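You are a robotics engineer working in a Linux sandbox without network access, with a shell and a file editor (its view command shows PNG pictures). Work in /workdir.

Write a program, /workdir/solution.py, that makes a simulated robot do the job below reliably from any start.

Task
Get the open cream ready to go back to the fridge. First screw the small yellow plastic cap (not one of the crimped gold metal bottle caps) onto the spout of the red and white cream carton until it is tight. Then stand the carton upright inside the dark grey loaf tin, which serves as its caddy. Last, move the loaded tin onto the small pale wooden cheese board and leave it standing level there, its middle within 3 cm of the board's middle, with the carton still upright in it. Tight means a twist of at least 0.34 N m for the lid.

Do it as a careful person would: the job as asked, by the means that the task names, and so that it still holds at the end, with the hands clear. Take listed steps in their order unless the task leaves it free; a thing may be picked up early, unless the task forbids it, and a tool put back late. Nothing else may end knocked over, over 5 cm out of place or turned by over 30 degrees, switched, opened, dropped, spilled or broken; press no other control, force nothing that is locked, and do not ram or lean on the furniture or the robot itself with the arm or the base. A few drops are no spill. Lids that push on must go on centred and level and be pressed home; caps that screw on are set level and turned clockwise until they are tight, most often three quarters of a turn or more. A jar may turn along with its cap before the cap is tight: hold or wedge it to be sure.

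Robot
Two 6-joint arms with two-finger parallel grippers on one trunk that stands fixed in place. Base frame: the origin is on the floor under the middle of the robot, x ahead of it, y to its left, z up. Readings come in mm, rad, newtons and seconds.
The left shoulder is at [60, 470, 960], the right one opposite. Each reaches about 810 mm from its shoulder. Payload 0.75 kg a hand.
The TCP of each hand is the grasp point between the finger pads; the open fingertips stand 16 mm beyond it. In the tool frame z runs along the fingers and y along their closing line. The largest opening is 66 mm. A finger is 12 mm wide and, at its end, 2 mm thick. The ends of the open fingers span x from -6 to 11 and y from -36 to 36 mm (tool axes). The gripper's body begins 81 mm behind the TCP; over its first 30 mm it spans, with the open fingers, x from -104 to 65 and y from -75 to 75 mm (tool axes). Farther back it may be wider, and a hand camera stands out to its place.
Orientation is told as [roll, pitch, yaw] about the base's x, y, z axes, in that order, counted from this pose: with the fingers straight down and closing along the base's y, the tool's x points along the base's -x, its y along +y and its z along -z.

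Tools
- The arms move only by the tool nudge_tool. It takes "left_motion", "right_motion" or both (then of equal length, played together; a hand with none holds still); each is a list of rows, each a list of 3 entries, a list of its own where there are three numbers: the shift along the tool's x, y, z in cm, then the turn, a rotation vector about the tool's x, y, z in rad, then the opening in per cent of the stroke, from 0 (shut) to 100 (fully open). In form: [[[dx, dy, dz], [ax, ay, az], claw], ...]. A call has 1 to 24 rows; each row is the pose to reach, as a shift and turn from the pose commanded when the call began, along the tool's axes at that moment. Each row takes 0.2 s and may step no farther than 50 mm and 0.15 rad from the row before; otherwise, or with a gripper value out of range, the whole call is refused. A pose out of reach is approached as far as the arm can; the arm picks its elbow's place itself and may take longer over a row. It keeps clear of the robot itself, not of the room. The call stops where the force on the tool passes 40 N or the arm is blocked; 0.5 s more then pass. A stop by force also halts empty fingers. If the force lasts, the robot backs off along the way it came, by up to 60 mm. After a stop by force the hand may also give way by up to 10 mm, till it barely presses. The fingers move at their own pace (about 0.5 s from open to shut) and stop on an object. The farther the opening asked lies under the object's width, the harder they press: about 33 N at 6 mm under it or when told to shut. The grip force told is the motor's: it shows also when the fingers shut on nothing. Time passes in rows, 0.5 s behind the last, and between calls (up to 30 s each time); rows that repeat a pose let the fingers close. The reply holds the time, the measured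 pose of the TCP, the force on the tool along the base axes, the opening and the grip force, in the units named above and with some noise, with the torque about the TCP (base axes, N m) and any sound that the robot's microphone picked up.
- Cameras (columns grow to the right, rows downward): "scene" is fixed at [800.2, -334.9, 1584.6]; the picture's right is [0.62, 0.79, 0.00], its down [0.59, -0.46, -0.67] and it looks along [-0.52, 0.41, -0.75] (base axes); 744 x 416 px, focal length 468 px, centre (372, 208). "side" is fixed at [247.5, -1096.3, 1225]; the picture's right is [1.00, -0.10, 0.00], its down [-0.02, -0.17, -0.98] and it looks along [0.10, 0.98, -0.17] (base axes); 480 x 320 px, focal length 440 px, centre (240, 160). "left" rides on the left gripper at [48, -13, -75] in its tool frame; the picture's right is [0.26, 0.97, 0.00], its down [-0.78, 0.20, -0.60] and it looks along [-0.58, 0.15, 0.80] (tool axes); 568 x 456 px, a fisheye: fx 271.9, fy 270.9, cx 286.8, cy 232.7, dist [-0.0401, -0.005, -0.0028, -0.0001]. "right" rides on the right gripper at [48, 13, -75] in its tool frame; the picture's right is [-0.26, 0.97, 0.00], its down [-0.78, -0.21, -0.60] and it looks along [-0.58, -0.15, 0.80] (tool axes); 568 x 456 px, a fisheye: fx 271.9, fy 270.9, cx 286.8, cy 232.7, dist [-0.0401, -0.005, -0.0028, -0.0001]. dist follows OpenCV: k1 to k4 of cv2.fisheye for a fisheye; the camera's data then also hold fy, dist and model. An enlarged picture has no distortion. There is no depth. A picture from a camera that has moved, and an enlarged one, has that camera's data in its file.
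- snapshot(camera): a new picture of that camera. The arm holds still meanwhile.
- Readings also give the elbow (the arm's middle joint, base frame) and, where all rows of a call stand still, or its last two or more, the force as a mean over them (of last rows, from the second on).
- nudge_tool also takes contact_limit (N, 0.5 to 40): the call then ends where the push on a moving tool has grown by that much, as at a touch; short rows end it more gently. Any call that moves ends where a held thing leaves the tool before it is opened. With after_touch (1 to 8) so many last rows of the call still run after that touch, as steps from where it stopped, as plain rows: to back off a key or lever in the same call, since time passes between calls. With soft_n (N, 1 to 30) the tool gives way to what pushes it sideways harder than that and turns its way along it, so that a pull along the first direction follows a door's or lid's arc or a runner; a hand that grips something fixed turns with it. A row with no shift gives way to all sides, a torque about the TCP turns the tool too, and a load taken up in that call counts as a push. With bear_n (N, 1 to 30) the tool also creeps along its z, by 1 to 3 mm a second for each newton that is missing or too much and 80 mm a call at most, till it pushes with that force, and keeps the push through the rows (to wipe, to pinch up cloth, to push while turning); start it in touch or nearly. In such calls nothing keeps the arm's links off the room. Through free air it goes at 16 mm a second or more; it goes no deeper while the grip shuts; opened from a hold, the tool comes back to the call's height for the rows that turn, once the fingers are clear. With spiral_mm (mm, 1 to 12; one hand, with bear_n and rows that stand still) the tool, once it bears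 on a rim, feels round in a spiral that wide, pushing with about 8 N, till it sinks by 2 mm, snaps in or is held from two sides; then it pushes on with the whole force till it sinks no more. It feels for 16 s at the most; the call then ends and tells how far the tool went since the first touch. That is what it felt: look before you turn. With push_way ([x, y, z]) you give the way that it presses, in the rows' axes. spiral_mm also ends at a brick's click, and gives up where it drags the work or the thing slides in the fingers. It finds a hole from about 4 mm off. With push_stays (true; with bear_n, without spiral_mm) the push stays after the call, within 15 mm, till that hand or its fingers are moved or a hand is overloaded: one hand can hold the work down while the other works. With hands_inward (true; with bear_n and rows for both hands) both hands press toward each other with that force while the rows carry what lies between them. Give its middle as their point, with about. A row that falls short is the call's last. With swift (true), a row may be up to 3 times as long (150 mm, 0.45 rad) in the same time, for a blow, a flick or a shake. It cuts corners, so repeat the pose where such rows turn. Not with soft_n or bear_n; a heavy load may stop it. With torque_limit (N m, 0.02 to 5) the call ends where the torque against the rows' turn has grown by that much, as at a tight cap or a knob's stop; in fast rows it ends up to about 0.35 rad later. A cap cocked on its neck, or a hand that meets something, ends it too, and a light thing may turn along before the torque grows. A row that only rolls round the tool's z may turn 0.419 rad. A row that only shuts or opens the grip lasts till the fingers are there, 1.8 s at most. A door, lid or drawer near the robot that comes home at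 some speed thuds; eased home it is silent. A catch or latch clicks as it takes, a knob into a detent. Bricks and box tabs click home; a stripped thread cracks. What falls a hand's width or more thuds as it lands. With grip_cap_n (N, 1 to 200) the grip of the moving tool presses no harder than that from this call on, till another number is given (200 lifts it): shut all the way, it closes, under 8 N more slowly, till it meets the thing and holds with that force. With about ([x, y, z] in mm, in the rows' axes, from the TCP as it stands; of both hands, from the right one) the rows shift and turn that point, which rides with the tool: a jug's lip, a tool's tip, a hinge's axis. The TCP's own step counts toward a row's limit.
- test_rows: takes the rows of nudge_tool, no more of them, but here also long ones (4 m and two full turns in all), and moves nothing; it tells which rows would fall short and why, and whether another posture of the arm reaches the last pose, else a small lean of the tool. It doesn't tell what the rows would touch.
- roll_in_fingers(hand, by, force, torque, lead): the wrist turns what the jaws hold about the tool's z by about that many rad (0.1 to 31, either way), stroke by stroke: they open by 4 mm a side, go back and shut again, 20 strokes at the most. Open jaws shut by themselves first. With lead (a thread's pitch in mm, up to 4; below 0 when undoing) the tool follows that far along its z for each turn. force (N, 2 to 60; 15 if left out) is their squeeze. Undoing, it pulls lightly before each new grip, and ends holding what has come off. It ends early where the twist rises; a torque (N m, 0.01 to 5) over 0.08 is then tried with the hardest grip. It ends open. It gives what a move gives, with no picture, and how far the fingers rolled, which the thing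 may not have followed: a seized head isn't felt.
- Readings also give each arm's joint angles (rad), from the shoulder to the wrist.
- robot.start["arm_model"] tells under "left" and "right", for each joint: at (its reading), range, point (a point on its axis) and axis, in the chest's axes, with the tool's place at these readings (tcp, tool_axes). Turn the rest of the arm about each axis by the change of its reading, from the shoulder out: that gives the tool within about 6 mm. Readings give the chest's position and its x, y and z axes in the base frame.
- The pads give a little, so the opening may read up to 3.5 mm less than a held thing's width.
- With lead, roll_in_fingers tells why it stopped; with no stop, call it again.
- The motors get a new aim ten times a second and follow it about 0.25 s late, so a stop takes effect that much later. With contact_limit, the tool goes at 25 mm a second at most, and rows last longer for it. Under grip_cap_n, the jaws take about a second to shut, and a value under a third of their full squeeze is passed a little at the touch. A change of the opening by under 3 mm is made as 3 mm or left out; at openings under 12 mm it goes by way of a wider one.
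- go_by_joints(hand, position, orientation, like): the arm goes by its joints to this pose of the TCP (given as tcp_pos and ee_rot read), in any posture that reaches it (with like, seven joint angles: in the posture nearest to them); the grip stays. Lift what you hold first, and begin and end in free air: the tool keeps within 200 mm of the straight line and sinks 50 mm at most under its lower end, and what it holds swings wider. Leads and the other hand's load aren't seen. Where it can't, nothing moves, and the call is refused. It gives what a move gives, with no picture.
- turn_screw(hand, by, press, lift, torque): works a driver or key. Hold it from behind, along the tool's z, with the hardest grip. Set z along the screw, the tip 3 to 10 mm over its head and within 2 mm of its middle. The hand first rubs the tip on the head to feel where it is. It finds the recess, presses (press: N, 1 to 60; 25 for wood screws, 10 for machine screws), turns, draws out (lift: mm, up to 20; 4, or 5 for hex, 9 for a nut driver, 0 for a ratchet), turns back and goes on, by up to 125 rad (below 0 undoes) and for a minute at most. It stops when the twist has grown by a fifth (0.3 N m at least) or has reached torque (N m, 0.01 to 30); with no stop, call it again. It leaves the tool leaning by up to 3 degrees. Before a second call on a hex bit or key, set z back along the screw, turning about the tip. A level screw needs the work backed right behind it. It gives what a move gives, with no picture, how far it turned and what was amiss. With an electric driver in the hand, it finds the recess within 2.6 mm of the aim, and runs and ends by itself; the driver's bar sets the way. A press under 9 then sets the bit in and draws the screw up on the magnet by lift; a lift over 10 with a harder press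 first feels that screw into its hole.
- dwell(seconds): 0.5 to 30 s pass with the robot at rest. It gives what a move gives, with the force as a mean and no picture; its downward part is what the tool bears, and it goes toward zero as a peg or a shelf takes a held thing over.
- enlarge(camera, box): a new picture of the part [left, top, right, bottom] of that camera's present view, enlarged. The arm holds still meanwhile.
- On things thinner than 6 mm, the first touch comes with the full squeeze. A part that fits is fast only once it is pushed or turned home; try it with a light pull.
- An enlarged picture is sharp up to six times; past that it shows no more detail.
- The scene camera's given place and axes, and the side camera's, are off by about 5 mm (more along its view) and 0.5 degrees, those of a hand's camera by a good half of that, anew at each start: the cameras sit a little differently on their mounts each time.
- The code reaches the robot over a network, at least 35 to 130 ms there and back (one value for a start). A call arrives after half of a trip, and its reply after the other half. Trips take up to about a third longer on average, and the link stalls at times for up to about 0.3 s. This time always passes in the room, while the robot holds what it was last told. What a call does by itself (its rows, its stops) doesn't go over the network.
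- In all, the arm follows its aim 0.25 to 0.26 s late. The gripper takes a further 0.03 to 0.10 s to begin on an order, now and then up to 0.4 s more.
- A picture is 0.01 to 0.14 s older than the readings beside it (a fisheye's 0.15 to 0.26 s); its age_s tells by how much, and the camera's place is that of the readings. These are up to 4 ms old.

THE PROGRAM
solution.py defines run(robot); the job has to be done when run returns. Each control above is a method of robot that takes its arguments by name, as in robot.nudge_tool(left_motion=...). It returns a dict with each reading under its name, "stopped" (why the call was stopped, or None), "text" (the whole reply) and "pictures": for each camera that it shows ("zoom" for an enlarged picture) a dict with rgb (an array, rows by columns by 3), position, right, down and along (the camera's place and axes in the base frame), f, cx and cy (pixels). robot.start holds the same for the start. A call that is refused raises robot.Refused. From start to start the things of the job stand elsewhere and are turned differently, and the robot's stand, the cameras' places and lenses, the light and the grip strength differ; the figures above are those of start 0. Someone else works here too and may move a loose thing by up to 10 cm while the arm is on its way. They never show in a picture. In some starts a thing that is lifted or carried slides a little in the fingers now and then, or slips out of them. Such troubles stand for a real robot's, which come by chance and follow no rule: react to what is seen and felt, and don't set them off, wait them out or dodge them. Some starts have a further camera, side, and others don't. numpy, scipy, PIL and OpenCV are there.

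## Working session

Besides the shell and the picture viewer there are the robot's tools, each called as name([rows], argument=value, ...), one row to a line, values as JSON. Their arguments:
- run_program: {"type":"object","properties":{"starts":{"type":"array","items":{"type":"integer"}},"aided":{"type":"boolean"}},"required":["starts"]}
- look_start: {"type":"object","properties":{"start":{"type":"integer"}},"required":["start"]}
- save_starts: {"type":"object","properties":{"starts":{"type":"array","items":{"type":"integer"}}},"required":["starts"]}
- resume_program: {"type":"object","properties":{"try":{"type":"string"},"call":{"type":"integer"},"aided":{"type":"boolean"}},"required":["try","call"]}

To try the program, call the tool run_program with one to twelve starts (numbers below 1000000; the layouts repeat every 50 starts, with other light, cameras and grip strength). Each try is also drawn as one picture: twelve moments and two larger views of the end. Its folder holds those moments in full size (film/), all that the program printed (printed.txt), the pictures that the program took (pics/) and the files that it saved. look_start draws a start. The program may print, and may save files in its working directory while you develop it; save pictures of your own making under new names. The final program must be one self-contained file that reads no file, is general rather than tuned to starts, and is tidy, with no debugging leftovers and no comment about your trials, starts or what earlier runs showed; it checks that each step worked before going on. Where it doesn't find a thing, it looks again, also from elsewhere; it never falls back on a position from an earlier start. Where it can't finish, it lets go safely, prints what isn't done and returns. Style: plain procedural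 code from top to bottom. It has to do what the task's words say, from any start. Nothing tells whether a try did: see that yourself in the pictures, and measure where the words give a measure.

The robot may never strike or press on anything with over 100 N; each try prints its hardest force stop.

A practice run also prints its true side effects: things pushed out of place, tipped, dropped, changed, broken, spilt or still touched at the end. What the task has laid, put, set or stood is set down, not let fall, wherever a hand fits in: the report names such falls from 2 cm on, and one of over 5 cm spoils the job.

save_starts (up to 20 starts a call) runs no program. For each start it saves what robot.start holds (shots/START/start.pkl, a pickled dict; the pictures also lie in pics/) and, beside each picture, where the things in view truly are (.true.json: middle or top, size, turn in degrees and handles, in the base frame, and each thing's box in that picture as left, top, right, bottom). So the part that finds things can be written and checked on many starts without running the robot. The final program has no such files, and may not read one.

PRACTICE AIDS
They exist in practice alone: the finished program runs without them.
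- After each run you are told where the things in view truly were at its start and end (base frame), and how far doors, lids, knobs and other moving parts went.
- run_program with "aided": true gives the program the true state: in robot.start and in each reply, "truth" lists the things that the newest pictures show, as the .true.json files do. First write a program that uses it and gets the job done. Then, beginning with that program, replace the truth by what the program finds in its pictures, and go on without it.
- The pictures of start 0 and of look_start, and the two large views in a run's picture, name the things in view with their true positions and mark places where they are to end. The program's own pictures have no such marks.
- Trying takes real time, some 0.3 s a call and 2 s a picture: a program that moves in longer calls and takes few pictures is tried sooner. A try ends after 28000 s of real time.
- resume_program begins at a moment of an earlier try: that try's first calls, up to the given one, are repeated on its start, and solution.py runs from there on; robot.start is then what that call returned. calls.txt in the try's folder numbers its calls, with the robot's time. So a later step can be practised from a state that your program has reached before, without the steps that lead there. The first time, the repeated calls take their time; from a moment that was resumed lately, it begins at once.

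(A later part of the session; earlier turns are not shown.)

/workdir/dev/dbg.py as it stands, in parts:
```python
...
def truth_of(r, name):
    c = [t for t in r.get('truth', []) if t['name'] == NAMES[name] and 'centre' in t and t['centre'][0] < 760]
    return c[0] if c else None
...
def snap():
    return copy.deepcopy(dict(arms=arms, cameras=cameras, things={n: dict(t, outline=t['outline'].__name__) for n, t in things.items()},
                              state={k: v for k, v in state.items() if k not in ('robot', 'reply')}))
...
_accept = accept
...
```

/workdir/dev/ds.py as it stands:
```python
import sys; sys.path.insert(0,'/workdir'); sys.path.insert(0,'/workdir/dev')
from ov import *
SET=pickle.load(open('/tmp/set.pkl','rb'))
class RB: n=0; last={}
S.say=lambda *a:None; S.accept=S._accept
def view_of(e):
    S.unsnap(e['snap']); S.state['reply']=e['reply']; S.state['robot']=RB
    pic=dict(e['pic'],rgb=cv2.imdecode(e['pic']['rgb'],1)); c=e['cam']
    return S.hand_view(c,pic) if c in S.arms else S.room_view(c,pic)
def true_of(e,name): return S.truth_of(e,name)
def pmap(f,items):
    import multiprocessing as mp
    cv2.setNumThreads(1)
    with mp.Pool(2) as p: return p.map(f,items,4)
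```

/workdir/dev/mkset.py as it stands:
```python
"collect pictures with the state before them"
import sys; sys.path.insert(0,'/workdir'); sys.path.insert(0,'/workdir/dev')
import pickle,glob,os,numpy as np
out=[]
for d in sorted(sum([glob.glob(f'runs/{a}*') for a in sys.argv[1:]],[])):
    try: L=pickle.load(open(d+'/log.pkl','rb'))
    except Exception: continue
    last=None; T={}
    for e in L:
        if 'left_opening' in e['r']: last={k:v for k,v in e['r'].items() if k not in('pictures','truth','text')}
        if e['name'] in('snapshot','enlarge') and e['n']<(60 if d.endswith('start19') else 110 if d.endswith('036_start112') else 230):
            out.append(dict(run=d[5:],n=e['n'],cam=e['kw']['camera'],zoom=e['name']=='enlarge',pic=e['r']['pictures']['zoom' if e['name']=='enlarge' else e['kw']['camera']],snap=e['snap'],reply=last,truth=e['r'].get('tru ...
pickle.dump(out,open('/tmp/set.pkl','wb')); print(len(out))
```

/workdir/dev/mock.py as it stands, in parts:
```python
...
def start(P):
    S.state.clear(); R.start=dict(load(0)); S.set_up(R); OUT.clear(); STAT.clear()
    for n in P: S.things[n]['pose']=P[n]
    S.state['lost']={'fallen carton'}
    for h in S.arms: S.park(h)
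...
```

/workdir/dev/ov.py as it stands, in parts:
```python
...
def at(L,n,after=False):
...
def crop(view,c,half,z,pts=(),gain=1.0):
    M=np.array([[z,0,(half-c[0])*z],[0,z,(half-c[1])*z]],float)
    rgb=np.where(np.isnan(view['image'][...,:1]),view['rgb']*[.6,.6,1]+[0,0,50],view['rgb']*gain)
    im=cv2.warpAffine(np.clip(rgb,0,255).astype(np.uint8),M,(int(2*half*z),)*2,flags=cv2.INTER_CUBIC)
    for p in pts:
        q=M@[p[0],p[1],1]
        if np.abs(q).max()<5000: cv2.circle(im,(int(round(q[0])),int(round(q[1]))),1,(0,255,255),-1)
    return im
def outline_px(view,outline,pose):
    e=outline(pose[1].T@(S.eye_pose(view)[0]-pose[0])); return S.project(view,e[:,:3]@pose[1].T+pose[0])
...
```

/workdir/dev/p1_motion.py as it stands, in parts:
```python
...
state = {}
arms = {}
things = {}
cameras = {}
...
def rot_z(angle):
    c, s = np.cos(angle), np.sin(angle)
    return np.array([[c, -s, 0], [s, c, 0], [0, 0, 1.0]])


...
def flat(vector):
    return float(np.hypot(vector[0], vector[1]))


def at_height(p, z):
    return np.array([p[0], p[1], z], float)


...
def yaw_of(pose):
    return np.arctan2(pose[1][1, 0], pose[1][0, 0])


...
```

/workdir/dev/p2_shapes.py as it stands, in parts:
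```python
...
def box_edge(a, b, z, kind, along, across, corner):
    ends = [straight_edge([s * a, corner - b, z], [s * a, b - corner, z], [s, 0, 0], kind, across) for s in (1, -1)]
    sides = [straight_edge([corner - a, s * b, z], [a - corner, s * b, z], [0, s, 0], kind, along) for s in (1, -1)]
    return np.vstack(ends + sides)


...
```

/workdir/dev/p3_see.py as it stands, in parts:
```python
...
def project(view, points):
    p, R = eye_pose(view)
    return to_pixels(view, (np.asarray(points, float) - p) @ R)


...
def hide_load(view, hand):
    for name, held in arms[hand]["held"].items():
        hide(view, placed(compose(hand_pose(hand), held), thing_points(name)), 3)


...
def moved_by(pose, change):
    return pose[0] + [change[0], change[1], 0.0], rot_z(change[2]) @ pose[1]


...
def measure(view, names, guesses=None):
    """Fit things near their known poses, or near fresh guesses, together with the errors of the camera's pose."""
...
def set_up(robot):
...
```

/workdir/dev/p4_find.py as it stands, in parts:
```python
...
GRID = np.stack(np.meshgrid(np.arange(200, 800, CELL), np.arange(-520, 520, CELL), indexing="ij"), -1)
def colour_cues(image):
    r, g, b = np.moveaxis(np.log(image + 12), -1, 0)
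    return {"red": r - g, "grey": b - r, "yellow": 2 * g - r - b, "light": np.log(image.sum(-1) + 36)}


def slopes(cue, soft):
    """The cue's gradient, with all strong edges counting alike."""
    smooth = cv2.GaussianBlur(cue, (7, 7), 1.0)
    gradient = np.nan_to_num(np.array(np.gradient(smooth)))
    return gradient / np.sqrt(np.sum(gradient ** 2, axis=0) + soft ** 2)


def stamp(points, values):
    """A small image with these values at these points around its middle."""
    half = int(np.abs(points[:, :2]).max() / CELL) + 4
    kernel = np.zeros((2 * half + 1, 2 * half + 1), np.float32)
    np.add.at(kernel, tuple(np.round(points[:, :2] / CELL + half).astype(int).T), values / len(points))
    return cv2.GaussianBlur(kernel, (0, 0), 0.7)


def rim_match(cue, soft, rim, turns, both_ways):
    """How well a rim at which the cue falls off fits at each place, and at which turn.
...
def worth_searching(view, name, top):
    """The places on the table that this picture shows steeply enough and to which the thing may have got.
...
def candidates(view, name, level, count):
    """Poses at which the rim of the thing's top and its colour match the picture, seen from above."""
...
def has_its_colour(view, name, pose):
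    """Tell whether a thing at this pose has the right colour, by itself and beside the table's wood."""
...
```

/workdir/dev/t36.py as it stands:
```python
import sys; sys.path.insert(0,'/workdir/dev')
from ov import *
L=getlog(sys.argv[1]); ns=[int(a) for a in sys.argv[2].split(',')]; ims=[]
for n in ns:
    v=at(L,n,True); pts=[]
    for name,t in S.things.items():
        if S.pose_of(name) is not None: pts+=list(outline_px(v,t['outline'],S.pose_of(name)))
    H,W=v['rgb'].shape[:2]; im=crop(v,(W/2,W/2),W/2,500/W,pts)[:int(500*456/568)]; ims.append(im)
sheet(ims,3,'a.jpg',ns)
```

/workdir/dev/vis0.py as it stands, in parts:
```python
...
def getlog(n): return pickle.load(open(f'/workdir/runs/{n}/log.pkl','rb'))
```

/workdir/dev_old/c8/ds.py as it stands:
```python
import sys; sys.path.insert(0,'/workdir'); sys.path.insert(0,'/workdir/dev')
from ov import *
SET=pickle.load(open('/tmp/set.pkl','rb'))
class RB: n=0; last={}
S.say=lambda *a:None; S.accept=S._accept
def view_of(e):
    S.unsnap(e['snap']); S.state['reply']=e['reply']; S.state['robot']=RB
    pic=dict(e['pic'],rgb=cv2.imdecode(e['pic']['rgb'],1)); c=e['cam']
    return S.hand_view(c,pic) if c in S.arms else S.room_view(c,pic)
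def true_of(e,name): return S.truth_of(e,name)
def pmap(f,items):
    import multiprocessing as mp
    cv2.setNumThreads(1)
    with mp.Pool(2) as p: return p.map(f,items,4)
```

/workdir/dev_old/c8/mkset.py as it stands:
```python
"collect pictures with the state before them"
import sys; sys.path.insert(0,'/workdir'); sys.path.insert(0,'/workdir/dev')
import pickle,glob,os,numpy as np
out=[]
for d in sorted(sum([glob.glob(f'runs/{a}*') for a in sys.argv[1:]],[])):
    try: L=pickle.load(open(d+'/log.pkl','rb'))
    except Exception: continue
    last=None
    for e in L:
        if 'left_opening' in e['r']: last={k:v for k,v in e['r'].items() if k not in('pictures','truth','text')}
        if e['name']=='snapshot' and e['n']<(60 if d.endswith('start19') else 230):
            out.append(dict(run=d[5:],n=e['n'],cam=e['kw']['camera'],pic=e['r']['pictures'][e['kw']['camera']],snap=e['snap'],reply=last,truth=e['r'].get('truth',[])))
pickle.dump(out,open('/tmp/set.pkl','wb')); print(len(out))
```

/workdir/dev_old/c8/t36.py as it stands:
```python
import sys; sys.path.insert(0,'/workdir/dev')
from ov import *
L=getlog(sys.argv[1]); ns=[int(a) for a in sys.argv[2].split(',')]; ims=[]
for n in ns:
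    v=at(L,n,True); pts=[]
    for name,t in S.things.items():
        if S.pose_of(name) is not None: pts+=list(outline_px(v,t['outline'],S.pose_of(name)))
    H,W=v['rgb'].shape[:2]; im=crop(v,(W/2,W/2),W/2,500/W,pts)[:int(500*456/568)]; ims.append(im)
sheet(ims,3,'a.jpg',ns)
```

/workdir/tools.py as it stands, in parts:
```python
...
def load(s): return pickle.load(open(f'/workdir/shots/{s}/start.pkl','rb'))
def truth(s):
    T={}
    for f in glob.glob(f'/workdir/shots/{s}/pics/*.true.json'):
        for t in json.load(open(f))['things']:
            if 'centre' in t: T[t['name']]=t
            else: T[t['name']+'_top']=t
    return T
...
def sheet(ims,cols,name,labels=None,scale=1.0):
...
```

View /workdir/v/a.jpg

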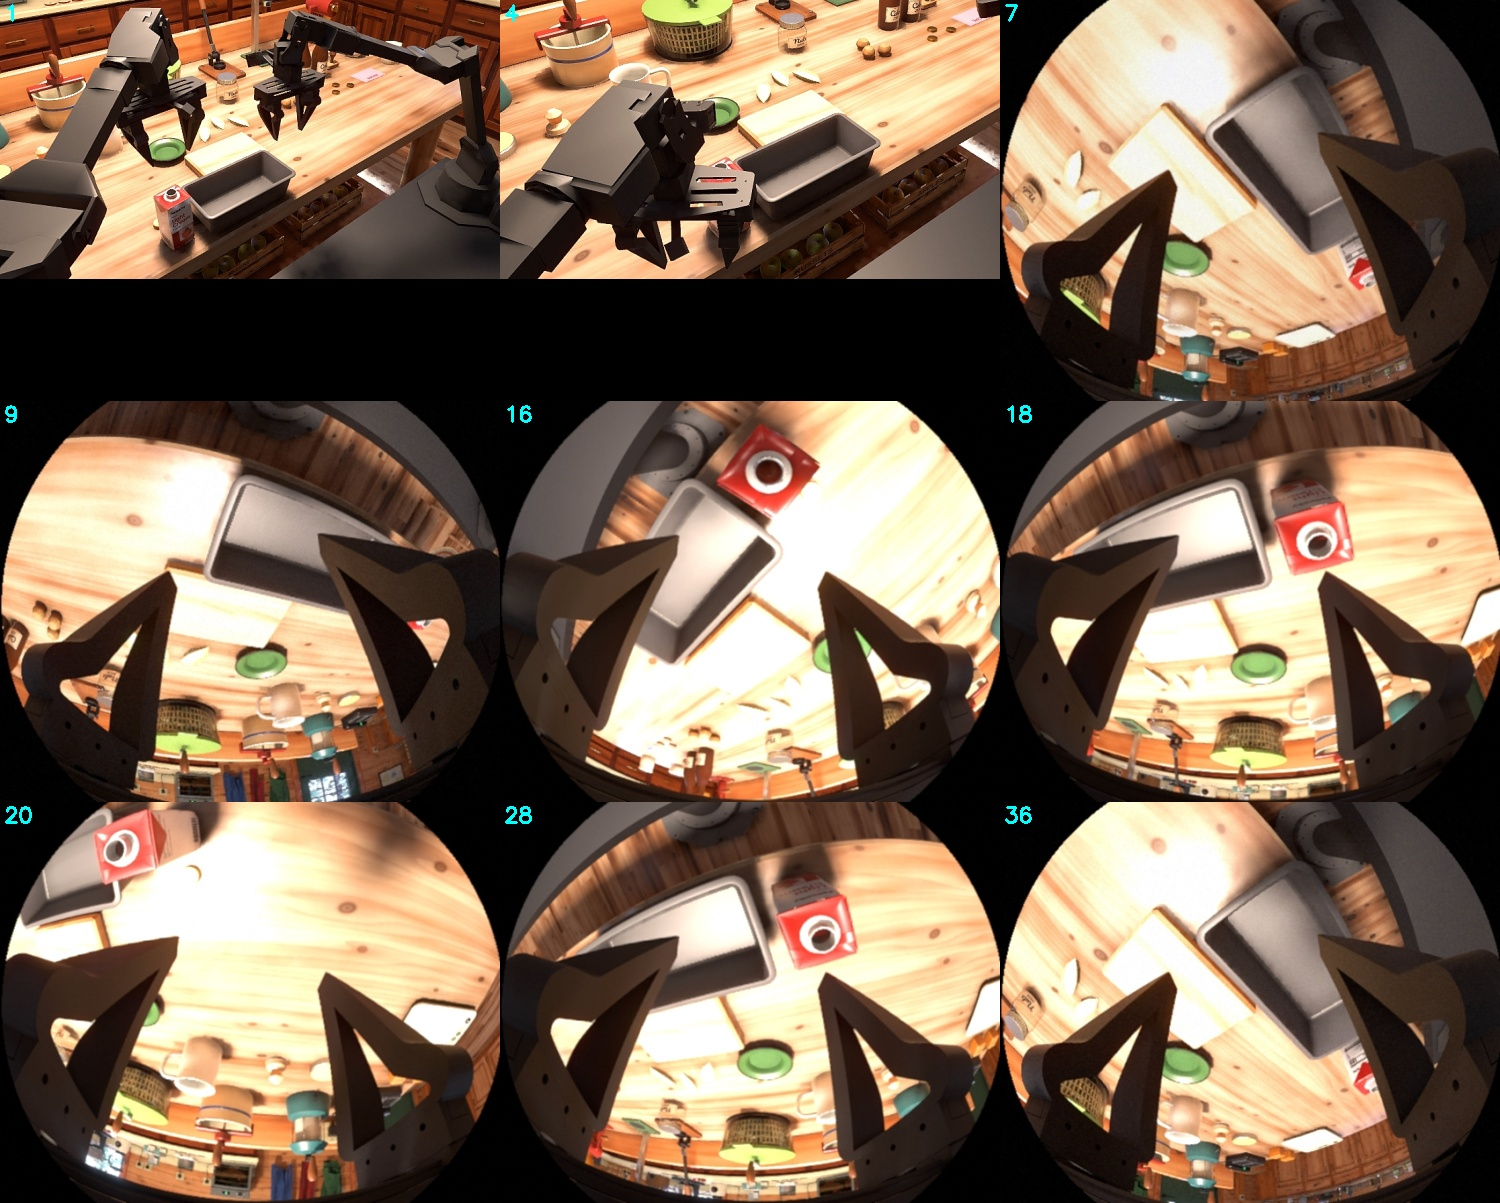

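```bash
cd /workdir; python3 - <<'EOF' 2>&1 | grep -v "Warn\|ret = \|return _methods"
import sys; sys.path.insert(0,'dev')
from ov import *
for run,ns in (('041_start310',[1,4,7,36]),('041_start112',[1,4])):
  L=getlog(run)
  for n in ns:
    v=at(L,n); t=S.truth_of(L[n]['r'],'tin'); print(run,n,'true',t and t['centre'])
    S.state['lost'].add('tin')
    for m,pose in S.candidates(v,'tin',860.,8):
        r=S.measure(v,['tin'],{'tin':pose}); q=S.moved_by(pose,r['change'][S.things['tin']['slots']])
        print('   ',pose[0][:2],int(np.degrees(S.yaw_of(pose))),'m %.2f'%m,S.has_its_colour(v,'tin',pose),'s %.2f'%r['score']['tin'],q[0][:2])
    if t:
        pose=(np.array([*t['centre'][:2],860.]),S.rot_z(np.pi/2)); r=S.measure(v,['tin'],{'tin':pose}); print('  from truth',r['score'],S.has_its_colour(v,'tin',pose))
EOF
grep -v "TRUE" runs/041_start112/trace.txt | grep -v "candidate \(cap\|board\|carton\)" | head -30 | cut -c1-200
```

```text
041_start310 1 true [369.0, 3.0, 895.0]
    [ 335.  -202.5] 90 m 0.53 False s 0.18 [ 307.36 -175.62]
    [330.   0.] 90 m 0.50 True s 0.32 [324.18  -1.9 ]
    [ 335.  -187.5] 90 m 0.50 False s 0.31 [ 320.5  -163.58]
    [ 335.  -217.5] 90 m 0.49 False s 0.29 [ 307.95 -185.49]
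    [ 335. -170.] 90 m 0.49 False s 0.26 [ 320.05 -155.26]
    [305.    2.5] 90 m 0.49 True s 0.41 [304.22   0.56]
    [ 335.  -152.5] 90 m 0.46 False s 0.27 [ 322.36 -146.67]
    [ 300.  -352.5] 90 m 0.46 False s 0.27 [ 303.64 -347.66]
  from truth {'tin': 0.5994704626825861} True
041_start310 4 true [369.0, 3.0, 895.0]
    [ 382.5 -240. ] 90 m 0.55 False s 0.41 [ 375.96 -238.75]
    [ 380.  -262.5] 90 m 0.55 False s 0.42 [ 375.   -245.17]
    [ 617.5 -167.5] 85 m 0.54 False s 0.28 [ 623.66 -163.38]
    [ 380. -300.] 90 m 0.53 False s 0.30 [ 378.76 -294.39]
    [ 335. -200.] 90 m 0.53 False s 0.19 [ 342.27 -197.93]
    [550. -55.] 4 m 0.53 False s 0.34 [547.03 -61.62]
    [ 380. -210.] 90 m 0.52 False s 0.21 [ 373.01 -200.58]
    [ 380.  -282.5] 90 m 0.52 False s 0.35 [ 378.46 -274.53]
  from truth {'tin': 0.4366805473466447} True
041_start310 7 true [369.0, 3.0, 895.0]
    [525.  357.5] 9 m 0.60 False s 0.40 [528.83 341.83]
    [587.5 302.5] 90 m 0.58 False s 0.39 [565.45 274.51]
    [510. 355.] 9 m 0.56 False s 0.41 [509.4  322.42]
    [585.  317.5] 90 m 0.55 False s 0.38 [565.16 293.43]
    [537.5 375. ] 166 m 0.53 False s 0.29 [532.92 344.31]
    [590.  287.5] 90 m 0.50 False s 0.34 [563.41 237.  ]
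    [495. 160.] 90 m 0.48 False s 0.14 [490.44 146.51]
    [522.5 375. ] 171 m 0.48 False s 0.32 [527.75 351.85]
  from truth {'tin': 0.3631087709212272} True
041_start310 36 true [369.0, 3.0, 895.0]
    [582.5 357.5] 94 m 0.63 False s 0.34 [583.07 326.75]
    [585.  342.5] 94 m 0.56 False s 0.35 [581.92 326.47]
    [585.  327.5] 94 m 0.50 False s 0.34 [583.57 293.96]
    [587.5 312.5] 94 m 0.45 False s 0.11 [576.75 295.02]
    [502.5 112.5] 94 m 0.44 False s 0.35 [500.26  98.72]
    [515.  -57.5] 94 m 0.44 False s 0.41 [505.79 -59.17]
    [590. 200.] 90 m 0.44 False s 0.35 [601.08 195.26]
    [590.  272.5] 90 m 0.43 False s 0.23 [597.21 255.66]
  from truth {'tin': 0.3014795366017014} True
041_start112 1 true [347.0, -123.0, 895.0]
    [522.5   2.5] 90 m 0.67 False s 0.53 [515.85  25.24]
    [357.5 305. ] 90 m 0.59 False s 0.14 [354.91 305.35]
    [357.5 290. ] 90 m 0.58 False s 0.21 [357.06 282.82]
    [ 667.5 -140. ] 90 m 0.57 False s 0.21 [ 669.53 -129.51]
    [357.5 320. ] 90 m 0.56 False s 0.12 [354.27 313.4 ]
    [692.5  42.5] 90 m 0.56 False s 0.16 [689.57  49.49]
    [ 687.5 -142.5] 85 m 0.55 False s 0.15 [ 682.87 -112.72]
    [692.5  10. ] 90 m 0.55 False s 0.15 [695.18   4.75]
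  from truth {'tin': 0.5936454792382108} True
041_start112 4 true [347.0, -123.0, 895.0]
    [517.5   7.5] 90 m 0.64 False s 0.51 [513.96  18.29]
    [352.5 307.5] 90 m 0.59 False s 0.11 [352.41 300.15]
    [ 660.  -132.5] 90 m 0.58 False s 0.19 [ 660.45 -127.16]
    [352.5 292.5] 90 m 0.57 False s 0.15 [352.5  291.99]
    [ 680. -135.] 85 m 0.56 False s 0.15 [ 685.4  -123.16]
    [352.5 322.5] 90 m 0.56 False s 0.08 [351.84 313.75]
    [687.5  50. ] 90 m 0.55 False s 0.17 [686.47  45.26]
    [ 672.5 -177.5] 99 m 0.54 False s 0.28 [ 669.75 -160.48]
  from truth {'tin': 0.5623873961124728} True
[0 #1]   seen scene board [536.8  -8.1] 91 q0.61 e[11.8  1.9]
[0 #1]   seen scene carton [403.3  63.7] 36 q0.45 e[10.3 -0.3]
[0 #1]   seen scene cap [429.3 248.2] 0 q0.59 e[ 9.3 -1.8]
[7 #4]   seen scene+ board [534.5  -5.3] 91 q0.65 e[9.5 4.7] carton [402.7  65.1] 37 q0.43 e[9.7 1.1] cap [428.3 250. ] 0 q0.59 e[8.3 0. ]
[7 #5]   seen side cap [427.5 244.4] -0 q0.72 e[ 7.5 -5.6] board [532.8 -11.2] 91 q0.54 e[ 7.8 -1.2]
[12 #7]   seen right carton [396.8  61.3] 36 q0.48 e[ 3.8 -2.7]
[17 #10]   seen left cap [420.1 248. ] -0 q0.52 e[ 0.1 -2. ] carton [394.1  62.8] 36 q0.39 e[ 1.1 -1.2] board [524.5  -9.7] 90 q0.52 e[-0.5  0.3]
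[17 #11]   seen scene cap [420.4 247.7] -0 q0.58 e[ 0.4 -2.3] carton [393.7  62.6] 37 q0.49 e[ 0.7 -1.4] board [524.8  -9.2] 90 q0.62 e[-0.2  0.8]
[17 #12]   seen scene+ cap [420.5 247.9] -0 q0.59 e[ 0.5 -2.1] carton [393.8  62.5] 37 q0.43 e[ 0.8 -1.5] board [524.7  -8.7] 90 q0.64 e[-0.3  1.3]
[17 #13]   seen left cap [419.8 248.4] -0 q0.65 e[-0.2 -1.6] carton [394.5  62.7] 37 q0.38 e[ 1.5 -1.3] board [524.8  -9.8] 90 q0.64 e[-0.2  0.2]
[17 #14]     candidate tin [ 320. -130.] 0.43 0.27 against 0.00
[17 #14]     candidate tin [ 305.  -127.5] 0.42 0.15 against 0.00
[24 #17]   seen right carton [393.5  62. ] 37 q0.49 e[ 0.5 -2. ] board [524.4 -10.8] 91 q0.51 e[-0.6 -0.8]
[27 #19]   seen right board [524.8 -11.5] 91 q0.67 e[-0.2 -1.5]
[30 #21]   seen right board [524.1 -11.2] 91 q0.67 e[-0.9 -1.2]
[32 #23]   seen right carton [393.3  64. ] 37 q0.47 e[0.3 0. ] board [524.  -11.9] 91 q0.67 e[-1.  -1.9]
[36 #25]   seen scene+ cap [419.6 248.1] -1 q0.58 e[-0.4 -1.9] carton [392.5  63.3] 37 q0.42 e[-0.5 -0.7] board [523.5  -9.4] 90 q0.64 e[-1.5  0.6]
[39 #27]   seen left cap [419.1 248.5] -1 q0.66 e[-0.9 -1.5] carton [393.2  63. ] 37 q0.41 e[ 0.2 -1. ] board [523.3 -10.2] 90 q0.63 e[-1.7 -0.2]
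[41 #29]   seen left cap [418.9 248.4] -1 q0.51 e[-1.1 -1.6] carton [393.3  62.8] 37 q0.39 e[ 0.3 -1.2] board [523.  -10.4] 90 q0.71 e[-2.  -0.4]
[44 #31]   seen left cap [419.4 249. ] -1 q0.65 e[-0.6 -1. ] carton [393.4  62.6] 37 q0.36 e[ 0.4 -1.4] board [523.9  -9.8] 90 q0.60 e[-1.1  0.2]
[47 #33]   seen left carton [393.2  62.8] 37 q0.50 e[ 0.2 -1.2] board [523.9 -10.1] 90 q0.79 e[-1.1 -0.1]
[50 #35]   seen scene+ cap [419.6 248.2] -1 q0.57 e[-0.4 -1.8] carton [392.6  62.7] 37 q0.43 e[-0.4 -1.3] board [523.6  -9.3] 90 q0.63 e[-1.4  0.7]
[50 #35] TROUBLE the tin was not found
[50 #36]   seen scene+ board [523.6  -9.4] 90 q0.69 e[-1.4  0.6] carton [392.7  62.9] 36 q0.45 e[-0.3 -1.1]
[50 #37]   seen scene carton [392.3  62.9] 36 q0.46 e[-0.7 -1.1] cap [419.8 248. ] -1 q0.59 e[-0.2 -2. ] board [523.6  -9.1] 90 q0.62 e[-1.4  0.9]
[50 #38]   seen scene+ cap [419.8 248.1] -1 q0.58 e[-0.2 -1.9] carton [392.4  63. ] 36 q0.44 e[-0.6 -1. ] board [523.5  -8.9] 90 q0.64 e[-1.5  1.1]
[50 #39]   seen left cap [420.  248.1] -1 q0.43 e[-0.  -1.9] carton [392.2  62.5] 37 q0.42 e[-0.8 -1.5]
[50 #39]     candidate tin [ 375.  -122.5] 0.41 0.43 against 0.00
[50 #40]   seen right carton [391.6  63. ] 36 q0.32 e[-1.4 -1. ]
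[50 #40]     candidate tin [ 320. -125.] 0.41 0.27 against 0.00
```

```bash
cd /workdir; python3 - <<'EOF' 2>&1 | grep -v "Warn\|ret = \|return _methods"
import sys; sys.path.insert(0,'dev')
from ov import *
ims=[]
for run,ns in (('041_start310',[4,7]),('041_start112',[4,7]),('041_start111',[4,7])):
  L=getlog(run)
  for n in ns:
    v=at(L,n); t=S.truth_of(L[n]['r'],'tin')
    best=None
    for dx in range(-30,31,15):
      for dy in range(-30,31,15):
        pose=(np.array([t['centre'][0]+dx,t['centre'][1]+dy,860.]),S.rot_z(np.pi/2)); r=S.measure(v,['tin'],{'tin':pose})
        if best is None or r['score']['tin']>best['score']['tin']: best=r
    S._accept(best); px=outline_px(v,S.tin_outline,S.things['tin']['pose']); c=(px.min(0)+px.max(0))/2; half=(px.max(0)-px.min(0)).max()/2+15
    print(run,n,best['score'],v['rgb'].shape,v['focal']); ims.append(crop(v,c,half,250/half,px)[:500,:500])
sheet(ims,3,'a.jpg')
EOF
```

```text
041_start310 4 {'tin': 0.45557364013161433} (416, 744, 3) [735.6 735.6]
041_start310 7 {'tin': 0.5134537090267052} (456, 568, 3) [271.9 270.9]
041_start112 4 {'tin': 0.5770465620019167} (416, 744, 3) [819.8 819.8]
041_start112 7 {'tin': 0.5620650794875253} (456, 568, 3) [271.9 270.9]
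041_start111 4 {'tin': 0.6986813074326488} (416, 744, 3) [601.2 601.2]
041_start111 7 {'tin': 0.5932882522593769} (456, 568, 3) [271.9 270.9]
```

View /workdir/v/a.jpg

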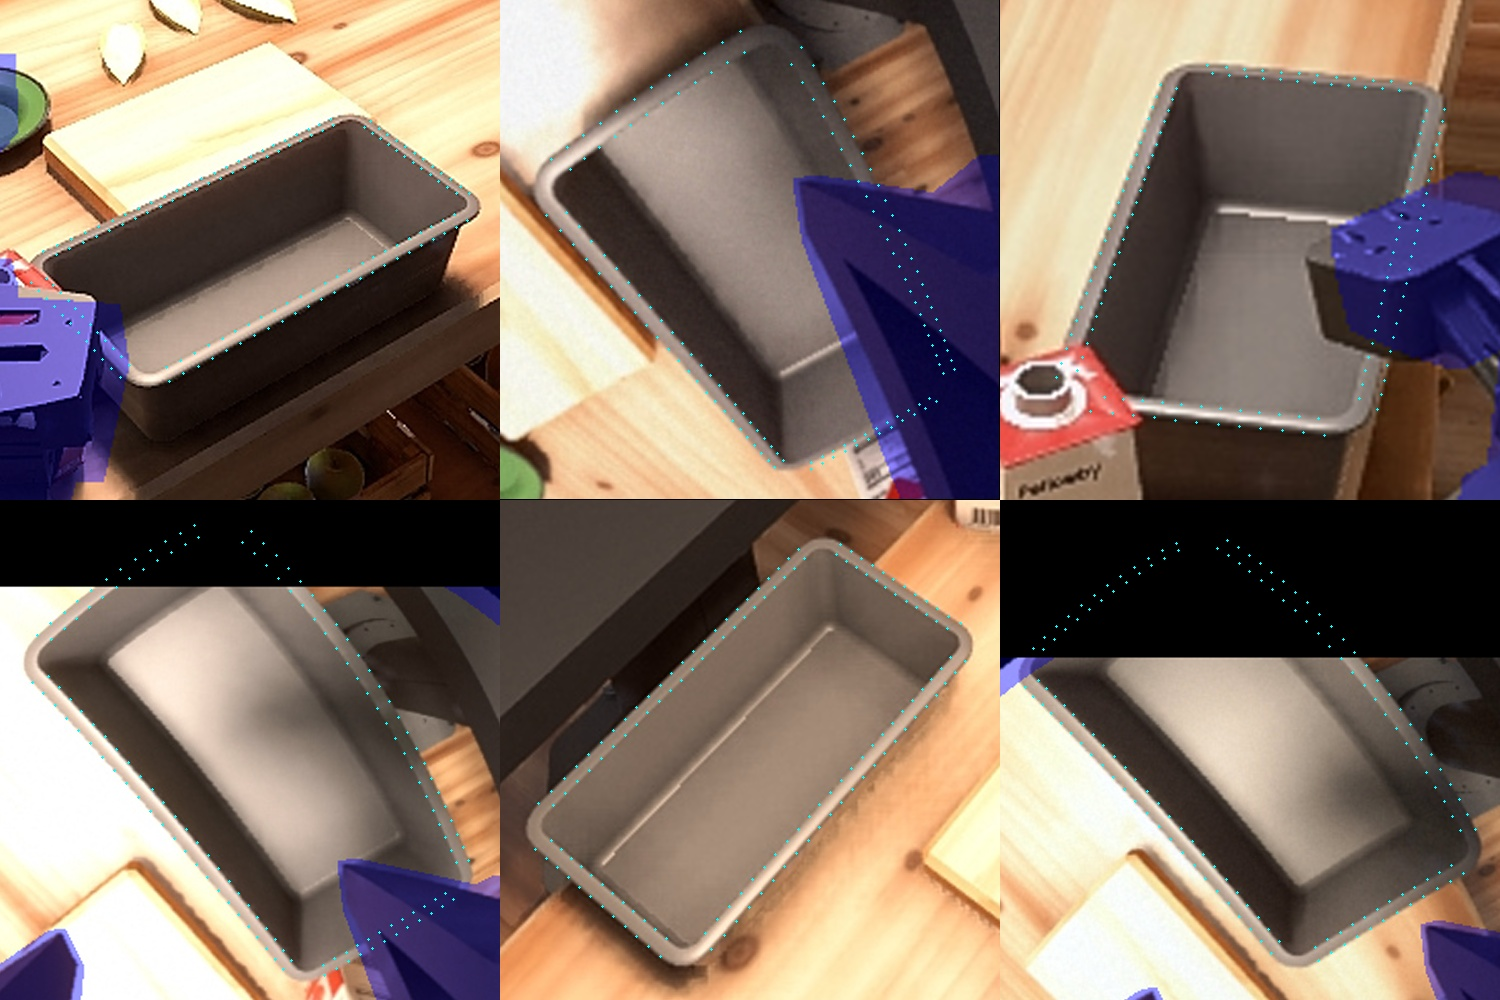

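```bash
cd /workdir; python3 dev/mkset.py 030 033 034 036 041 >/dev/null; cat > dev/views.py <<'EOF'
"a compact set of pictures with the true places: start pictures and a sample of the runs' pictures"
import sys; sys.path.insert(0,'/workdir'); sys.path.insert(0,'/workdir/dev')
import pickle,os,numpy as np,cv2
if __name__=='__main__':
    import solution as S
    from tools import *
    SET=pickle.load(open('/tmp/set.pkl','rb')); out=[]
    for s in sorted(int(x) for x in os.listdir('/workdir/shots')):
        class R: start=load(s); n=0; last={}
        S.state.clear(); S.cameras.clear(); S.set_up(R); p=R.start['pictures']['scene']
        out.append(dict(run=f'000_start{s}',n=0,cam='scene',zoom=False,snap=S.snap(),reply={k:v for k,v in R.start.items() if k!='pictures'},truth=list(truth(s).values()),
                        pic=dict(p,rgb=cv2.imencode('.png',p['rgb'])[1])))
    first={}
    for e in SET:
        for t in e['truth']:
            if 'centre' in t and t['centre'][0]<760: first.setdefault(e['run'],{}).setdefault(t['name'],t)
    for k,e in enumerate(SET):
        if e['cam']=='side' or e['run']=='030_start12' and e['n']>151 or e['run']=='036_start112' and e['n']>8 or e['run']=='036_start111' and e['n']>86: continue
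        if e['run']=='041_start310' and e['n']>60: continue
        if e['n']<15 or e['run'] in('041_start310','041_start112') and e['n']<45:
            out.append(dict(e,truth=e['truth']+[dict(t,hidden=True) for n,t in first[e['run']].items() if n not in [x['name'] for x in e['truth']]]))
        elif k%7==0 or e['zoom'] and k%2: out.append(e)
    pickle.dump(out,open('/tmp/views.pkl','wb')); print(len(out))
EOF
python3 dev/views.py; sed -i "s#SET=pickle.load(open('/tmp/set.pkl','rb'))#import os,warnings; warnings.simplefilter('ignore'); SET=pickle.load(open(os.environ.get('SET','/tmp/set.pkl'),'rb'))#" dev/ds.py
cat > dev/t47.py <<'EOF'
"which candidate cues put the true tin among the first four"
import os; os.environ['SET']='/tmp/views.pkl'
from ds import *
def lines(cue,soft,rims,turns,both):
    g=S.slopes(cue,soft).astype(np.float32); d=np.array([g[0]**2-g[1]**2,2*g[0]*g[1]]); sc=[]; ends=np.abs(rims[:,6])>.7
    for t in turns:
        P,o=rims[:,:3]@S.rot_z(t).T,rims[:,6:9]@S.rot_z(t).T; w=np.array([o[:,0]**2-o[:,1]**2,2*o[:,0]*o[:,1]])
        sc.append(np.min([sum(cv2.filter2D(d[k],-1,S.stamp(P[m],w[k][m]),borderType=cv2.BORDER_CONSTANT) for k in(0,1)) for m in((ends,~ends) if both else (ends|~ends,))],axis=0))
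    return np.max(sc,0),turns[np.argmax(sc,0)]
turns=np.radians(np.arange(0,180,4.5)); outer=S.box_edge(*S.TIN_HALF,0,0,80,40,10); mid=S.box_edge(121,61,0,0,80,40,10); inner=S.box_edge(117,57,0,0,80,40,10)
V={'grey':lambda c:S.rim_match(c['grey'],.02,outer,turns,False),
   'dark mid':lambda c:S.rim_match(-c['light'],.05,mid,turns,False),
   'dark inner':lambda c:S.rim_match(-c['light'],.05,inner,turns,False),
   'lines':lambda c:lines(c['light'],.04,np.vstack([outer,inner]),turns,False),
   'lines mid':lambda c:lines(c['light'],.04,mid,turns,False),
   'lines both':lambda c:lines(c['light'],.04,np.vstack([outer,inner]),turns,True)}
def one(e):
    t=true_of(e,'tin'); v=view_of(e)
    if not t or t.get('hidden') or t['centre'][2]>897 or any('tin' in a['held'] for a in S.arms.values()): return []
    if e['cam'] in S.arms:
        for h in S.arms: S.hide_load(v,h)
    S.state['lost'].add('tin'); t=np.array(t['centre'][:2])
    px=S.project(v,np.dstack([S.GRID,np.full(S.GRID.shape[:2],929.)])).astype(np.float32); c=S.colour_cues(cv2.remap(v['image'],px,None,cv2.INTER_LINEAR,borderValue=(np.nan,)*3))
    out=[]; ok=S.worth_searching(v,'tin',929.)
    for k,f in V.items():
        best,turn=f(c); best[~ok]=-1; got=[]
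        for _ in range(30):
            cell=np.unravel_index(np.argmax(best),best.shape); pose=(S.at_height(S.GRID[cell],860),S.rot_z(turn[cell])); m=float(best[cell])
            best[np.linalg.norm(S.GRID-S.GRID[cell],axis=2)<15]=-1
            if S.has_its_colour(v,'tin',pose):
                r=S.measure(v,['tin'],{'tin':pose}); q=S.moved_by(pose,r['change'][S.things['tin']['slots']]); got.append((m,r['score']['tin'],S.flat(q[0][:2]-t)))
                if len(got)==4: break
        out.append((k,'hand' if e['cam'] in S.arms else 'room',(e['run'][1:].replace('start',''),e['n']),got))
    return out
R=sum(pmap(one,[e for k,e in enumerate(SET) if e['cam']=='scene' or e['n']<45]),[]); pickle.dump(R,open('/tmp/t47.pkl','wb'))
EOF
cd dev; time python3 t47.py
```

```text
809
Still running in the background as job /tmp/bash_jobs.1000/783cc805f27b (pid 7000).
```

```bash
cd /workdir; grep -v candidate runs/041_start306/trace.txt | awk -F'[#\\]]' '$2>=45 && $2<=66' | cut -c1-220; python3 dev/t36.py 041_start306 48,50,52,58
```

```text
[86 #46]   seen right carton [427.9 144.8] 41 q0.42 e[ 8.9 -1.2]
[89 #47] close on carton miss [ 3.6  0.  -1.5]
[90 #48] gripped r p [414.1 133.  945.9] F [-0.8  0.2  0.4] M [-0.04, 0.04, -0.14] o 53.80 g 15.10 q5 -83.27 
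[90 #48]    TRUE carton [419, 146, 927] y132 t0
[90 #49]   load carton 0.54 moved [-0.3 -2.9  2.8] [0.3 0.9 1.5] tilt [ 0.5 -1.2]
[95 #51]   seen left cap [471.  236.7] -0 q0.68 e[1.  2.7]
[97 #53]   seen left cap [471.1 236.6] -0 q0.81 e[1.1 2.6]
[100 #55] close on cap miss [ 1.  -0.7  3.4]
[102 #56] gripped l p [472.3 240.6 880.2] F [-13.6  10.1  15. ] M [0.08, 0.0, -0.02] o 26.00 g 33.20 q5 -46.58 
[102 #56]    TRUE cap [469, 238, 866] y91 t1
[107 #58]   load cap 0.66 moved [ 0.6  0.1 -2.5] [0. 0. 0.] tilt [ 0.1 -0.1]
[107 #58] TROUBLE the spout is not where it was
[107 #58]    TRUE cap [418, 159, 1022] y-165 t1 carton [419, 146, 927] y132 t0 tin [430, -134, 895] y91 t0 board [575, -26, 872] y90 t0
[109 #59] lifted l p [ 417.2  164.3 1050.6] F [-2.8  3.2 -4.7] M [-0.24, -0.17, -0.06] o 26.00 g 32.80 q5 -161.96 
[109 #59]    TRUE cap [418, 159, 1037] y-165 t1
[109 #60]   load cap 0.67 moved [ 0.7 -0.1 -1. ] [0. 0. 0.] tilt [ 0.1 -0.2]
[117 #62] over [473.8 237.3 892.9] l p [474.2 236.5 892.2] F [-5.1  3.7 -2.4] M [-0.27, -0.29, -0.04] o 26.00 g 32.80 q5 -46.36 
[117 #62]    TRUE cap [471, 234, 878] y91 t1 carton [419, 146, 927] y132 t0 tin [430, -134, 895] y91 t0 board [575, -26, 872] y90 t0
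[118 #63] low l p [472.5 235.9 887.5] F [-2.2  2.7  2.7] M [0.15, 0.04, -0.04] o 26.00 g 33.50 q5 -46.25 
[118 #63]    TRUE cap [470, 233, 873] y90 t1
[120 #64] down [473.8 237.3 876.9] goal [471.1 236.6 860. ] l p [472.8 234.9 880. ] F [ 6.6 -3.7  9.7] M [0.17, 0.42, 0.11] o 26.00 g 33.40 q5 -46.70 
[120 #64]    TRUE cap [470, 232, 866] y91 t2
[122 #65] let go l p [473.2 232.7 880.7] F [-2.  -0.1  1.5] M [-0.19, -0.17, 0.09] o 41.60 g 0.00 q5 -46.68 
[122 #65]    TRUE cap [469, 232, 865] y91 t0Traceback (most recent call last):
  File "/workdir/dev/t36.py", line 5, in <module>
    v=at(L,n,True); pts=[]
  File "/workdir/dev/ov.py", line 13, in at
    return S.hand_view(h,e['r']['pictures'][h]) if h in S.arms else S.room_view(h,e['r']['pictures']['zoom' if 'box' in e['kw'] else h])
                         ~~~~~~~~~~~~~~~~~~^^^
KeyError: 'left'
```

```bash
cd /workdir; grep -v "candidate\|TRUE" runs/041_start306/trace.txt | awk -F'[#\\]]' '$2<=46' | grep "seen\|close" | cut -c1-200;  grep -v "candidate\|TRUE" runs/041_start306/trace.txt | awk -F'[#\\]]' '$2>=66 && $2<100' | grep "seen\|close\|cap from" | cut -c1-200; python3 dev/t36.py 041_start306 44,46,49,51,53,58
```

```text
[0 #1]   seen scene tin [437.7 -27.6] 90 q0.83 e[5.7 2.4]
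[0 #1]   seen scene board [578.8 -22.8] 90 q0.57 e[3.8 3.2]
[0 #1]   seen scene carton [421.5 176.6] 77 q0.50 e[0.5 4.6]
[0 #1]   seen scene cap [472.2 239.1] -0 q0.68 e[2.2 5.1]
[7 #4]   seen scene+ tin [433.5 -24. ] 90 q0.82 e[1.5 6. ] board [576.6 -20.8] 90 q0.60 e[1.6 5.2] carton [422.2 176.7] 77 q0.53 e[1.2 4.7] cap [471.6 238.8] -0 q0.71 e[1.6 4.8]
[7 #5]   seen side carton [421.4 176. ] 77 q0.47 e[0.4 4. ] tin [432.4 -25.4] 90 q0.68 e[0.4 4.6] board [576.1 -21.8] 90 q0.66 e[1.1 4.2]
[13 #7]   seen right cap [470.6 235.5] 0 q0.44 e[0.6 1.5] carton [421.8 173.2] 77 q0.42 e[0.8 1.2]
[18 #10]   seen left carton [422.3 174.3] 77 q0.55 e[1.3 2.3]
[26 #13]   seen scene tin [433.6 -26.1] 90 q0.83 e[1.6 3.9] cap [471.3 236.7] 0 q0.69 e[1.3 2.7] carton [421.3 174.3] 77 q0.50 e[0.3 2.3] board [576.9 -23. ] 90 q0.58 e[1.9 3. ]
[26 #14]   seen right tin [432.8 -25.9] 90 q0.53 e[0.8 4.1]
[28 #16]   seen scene tin [432.8 -25.7] 90 q0.83 e[0.8 4.3] cap [470.4 236.9] 0 q0.68 e[0.4 2.9] carton [420.3 174.4] 77 q0.50 e[-0.7  2.4] board [576.1 -22.8] 90 q0.58 e[1.1 3.2]
[28 #17]   seen right tin [433.2 -26. ] 90 q0.67 e[1.2 4. ]
[33 #18] close on tin miss [ 2.8  0.4 -2.4]
[51 #27]   seen scene tin [ 430.8 -129.9] 91 q0.70 e[0.8 4.1] cap [470.2 236.6] 0 q0.69 e[0.2 2.6] carton [420.1 174.4] 77 q0.51 e[-0.9  2.4] board [575.9 -23. ] 90 q0.59 e[0.9 3. ]
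[55 #29]   seen left carton [422.6 174.8] 77 q0.53 e[1.6 2.8]
[57 #31]   seen left carton [422.9 175.1] 77 q0.46 e[1.9 3.1]
[60 #32] close on carton miss [-0.4 -1.1 -2.4]
[84 #44]   seen right carton [427.5 144.3] 41 q0.43 e[ 8.5 -1.7]
[86 #46]   seen right carton [427.9 144.8] 41 q0.42 e[ 8.9 -1.2]
[138 #72]   seen scene+ board [576.5 -22.6] 90 q0.61 e[1.5 3.4] cap [471.3 235.5] 0 q0.76 e[2.3 3.5] carton [419.9 149.4] 42 q0.59 e[1.9 3.4] tin [ 431.4 -129.7] 91 q0.79 e[1.4 4.3]
[138 #73]   seen scene tin [ 431.5 -129.6] 91 q0.71 e[1.5 4.4] carton [419.3 149.3] 42 q0.57 e[1.3 3.3] cap [471.3 235.5] 0 q0.70 e[2.3 3.5] board [576.7 -22.9] 90 q0.59 e[1.7 3.1]
[148 #76]   seen right carton [419.9 148.8] 41 q0.44 e[1.9 2.8]
[150 #78]   seen right carton [420.  148.8] 41 q0.42 e[2.  2.8]
[153 #79] close on carton miss [ 1.1  0.3 -0.8]
[161 #84]   seen left cap [470.6 234.4] 0 q0.76 e[1.6 2.4] board [576.4 -23. ] 90 q0.50 e[1.4 3. ]
[163 #86]   seen left cap [470.6 234.4] 0 q0.83 e[1.6 2.4]
[167 #88] close on cap miss [-0.3 -0.2  3.1]
[180 #93]   seen left carton [418.8 151.5] 41 q0.47 e[0.8 4.5]
[185 #96] cap from spout 0.24 7.51 along -0.15 tilt -0.81 q 0.46 axis [-0.8  0.6]
[187 #98] cap from spout 1.48 0.21 along -0.16 tilt 0.08 q 0.57 axis [-0.8  0.6]
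```

View /workdir/v/a.jpg

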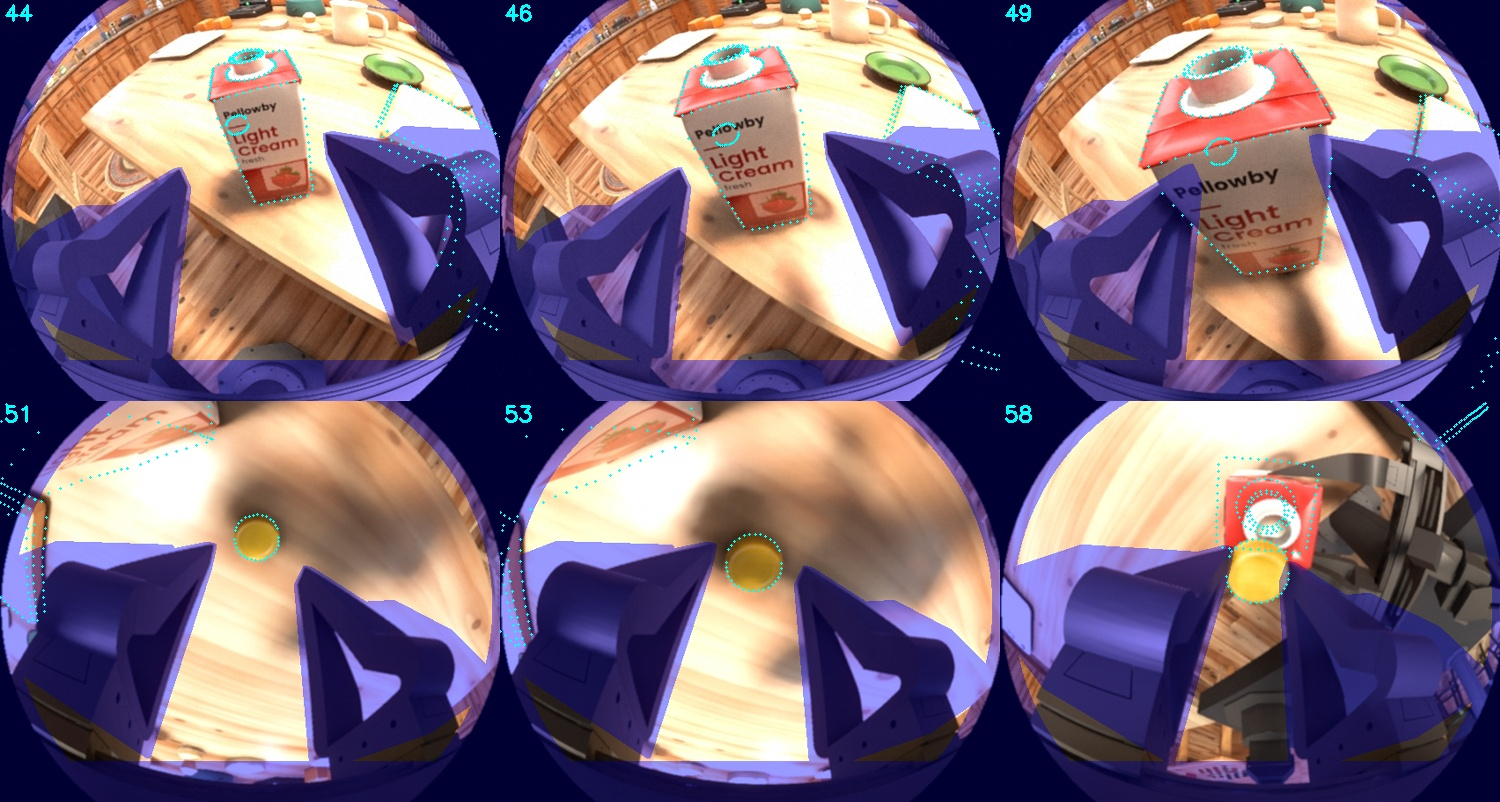

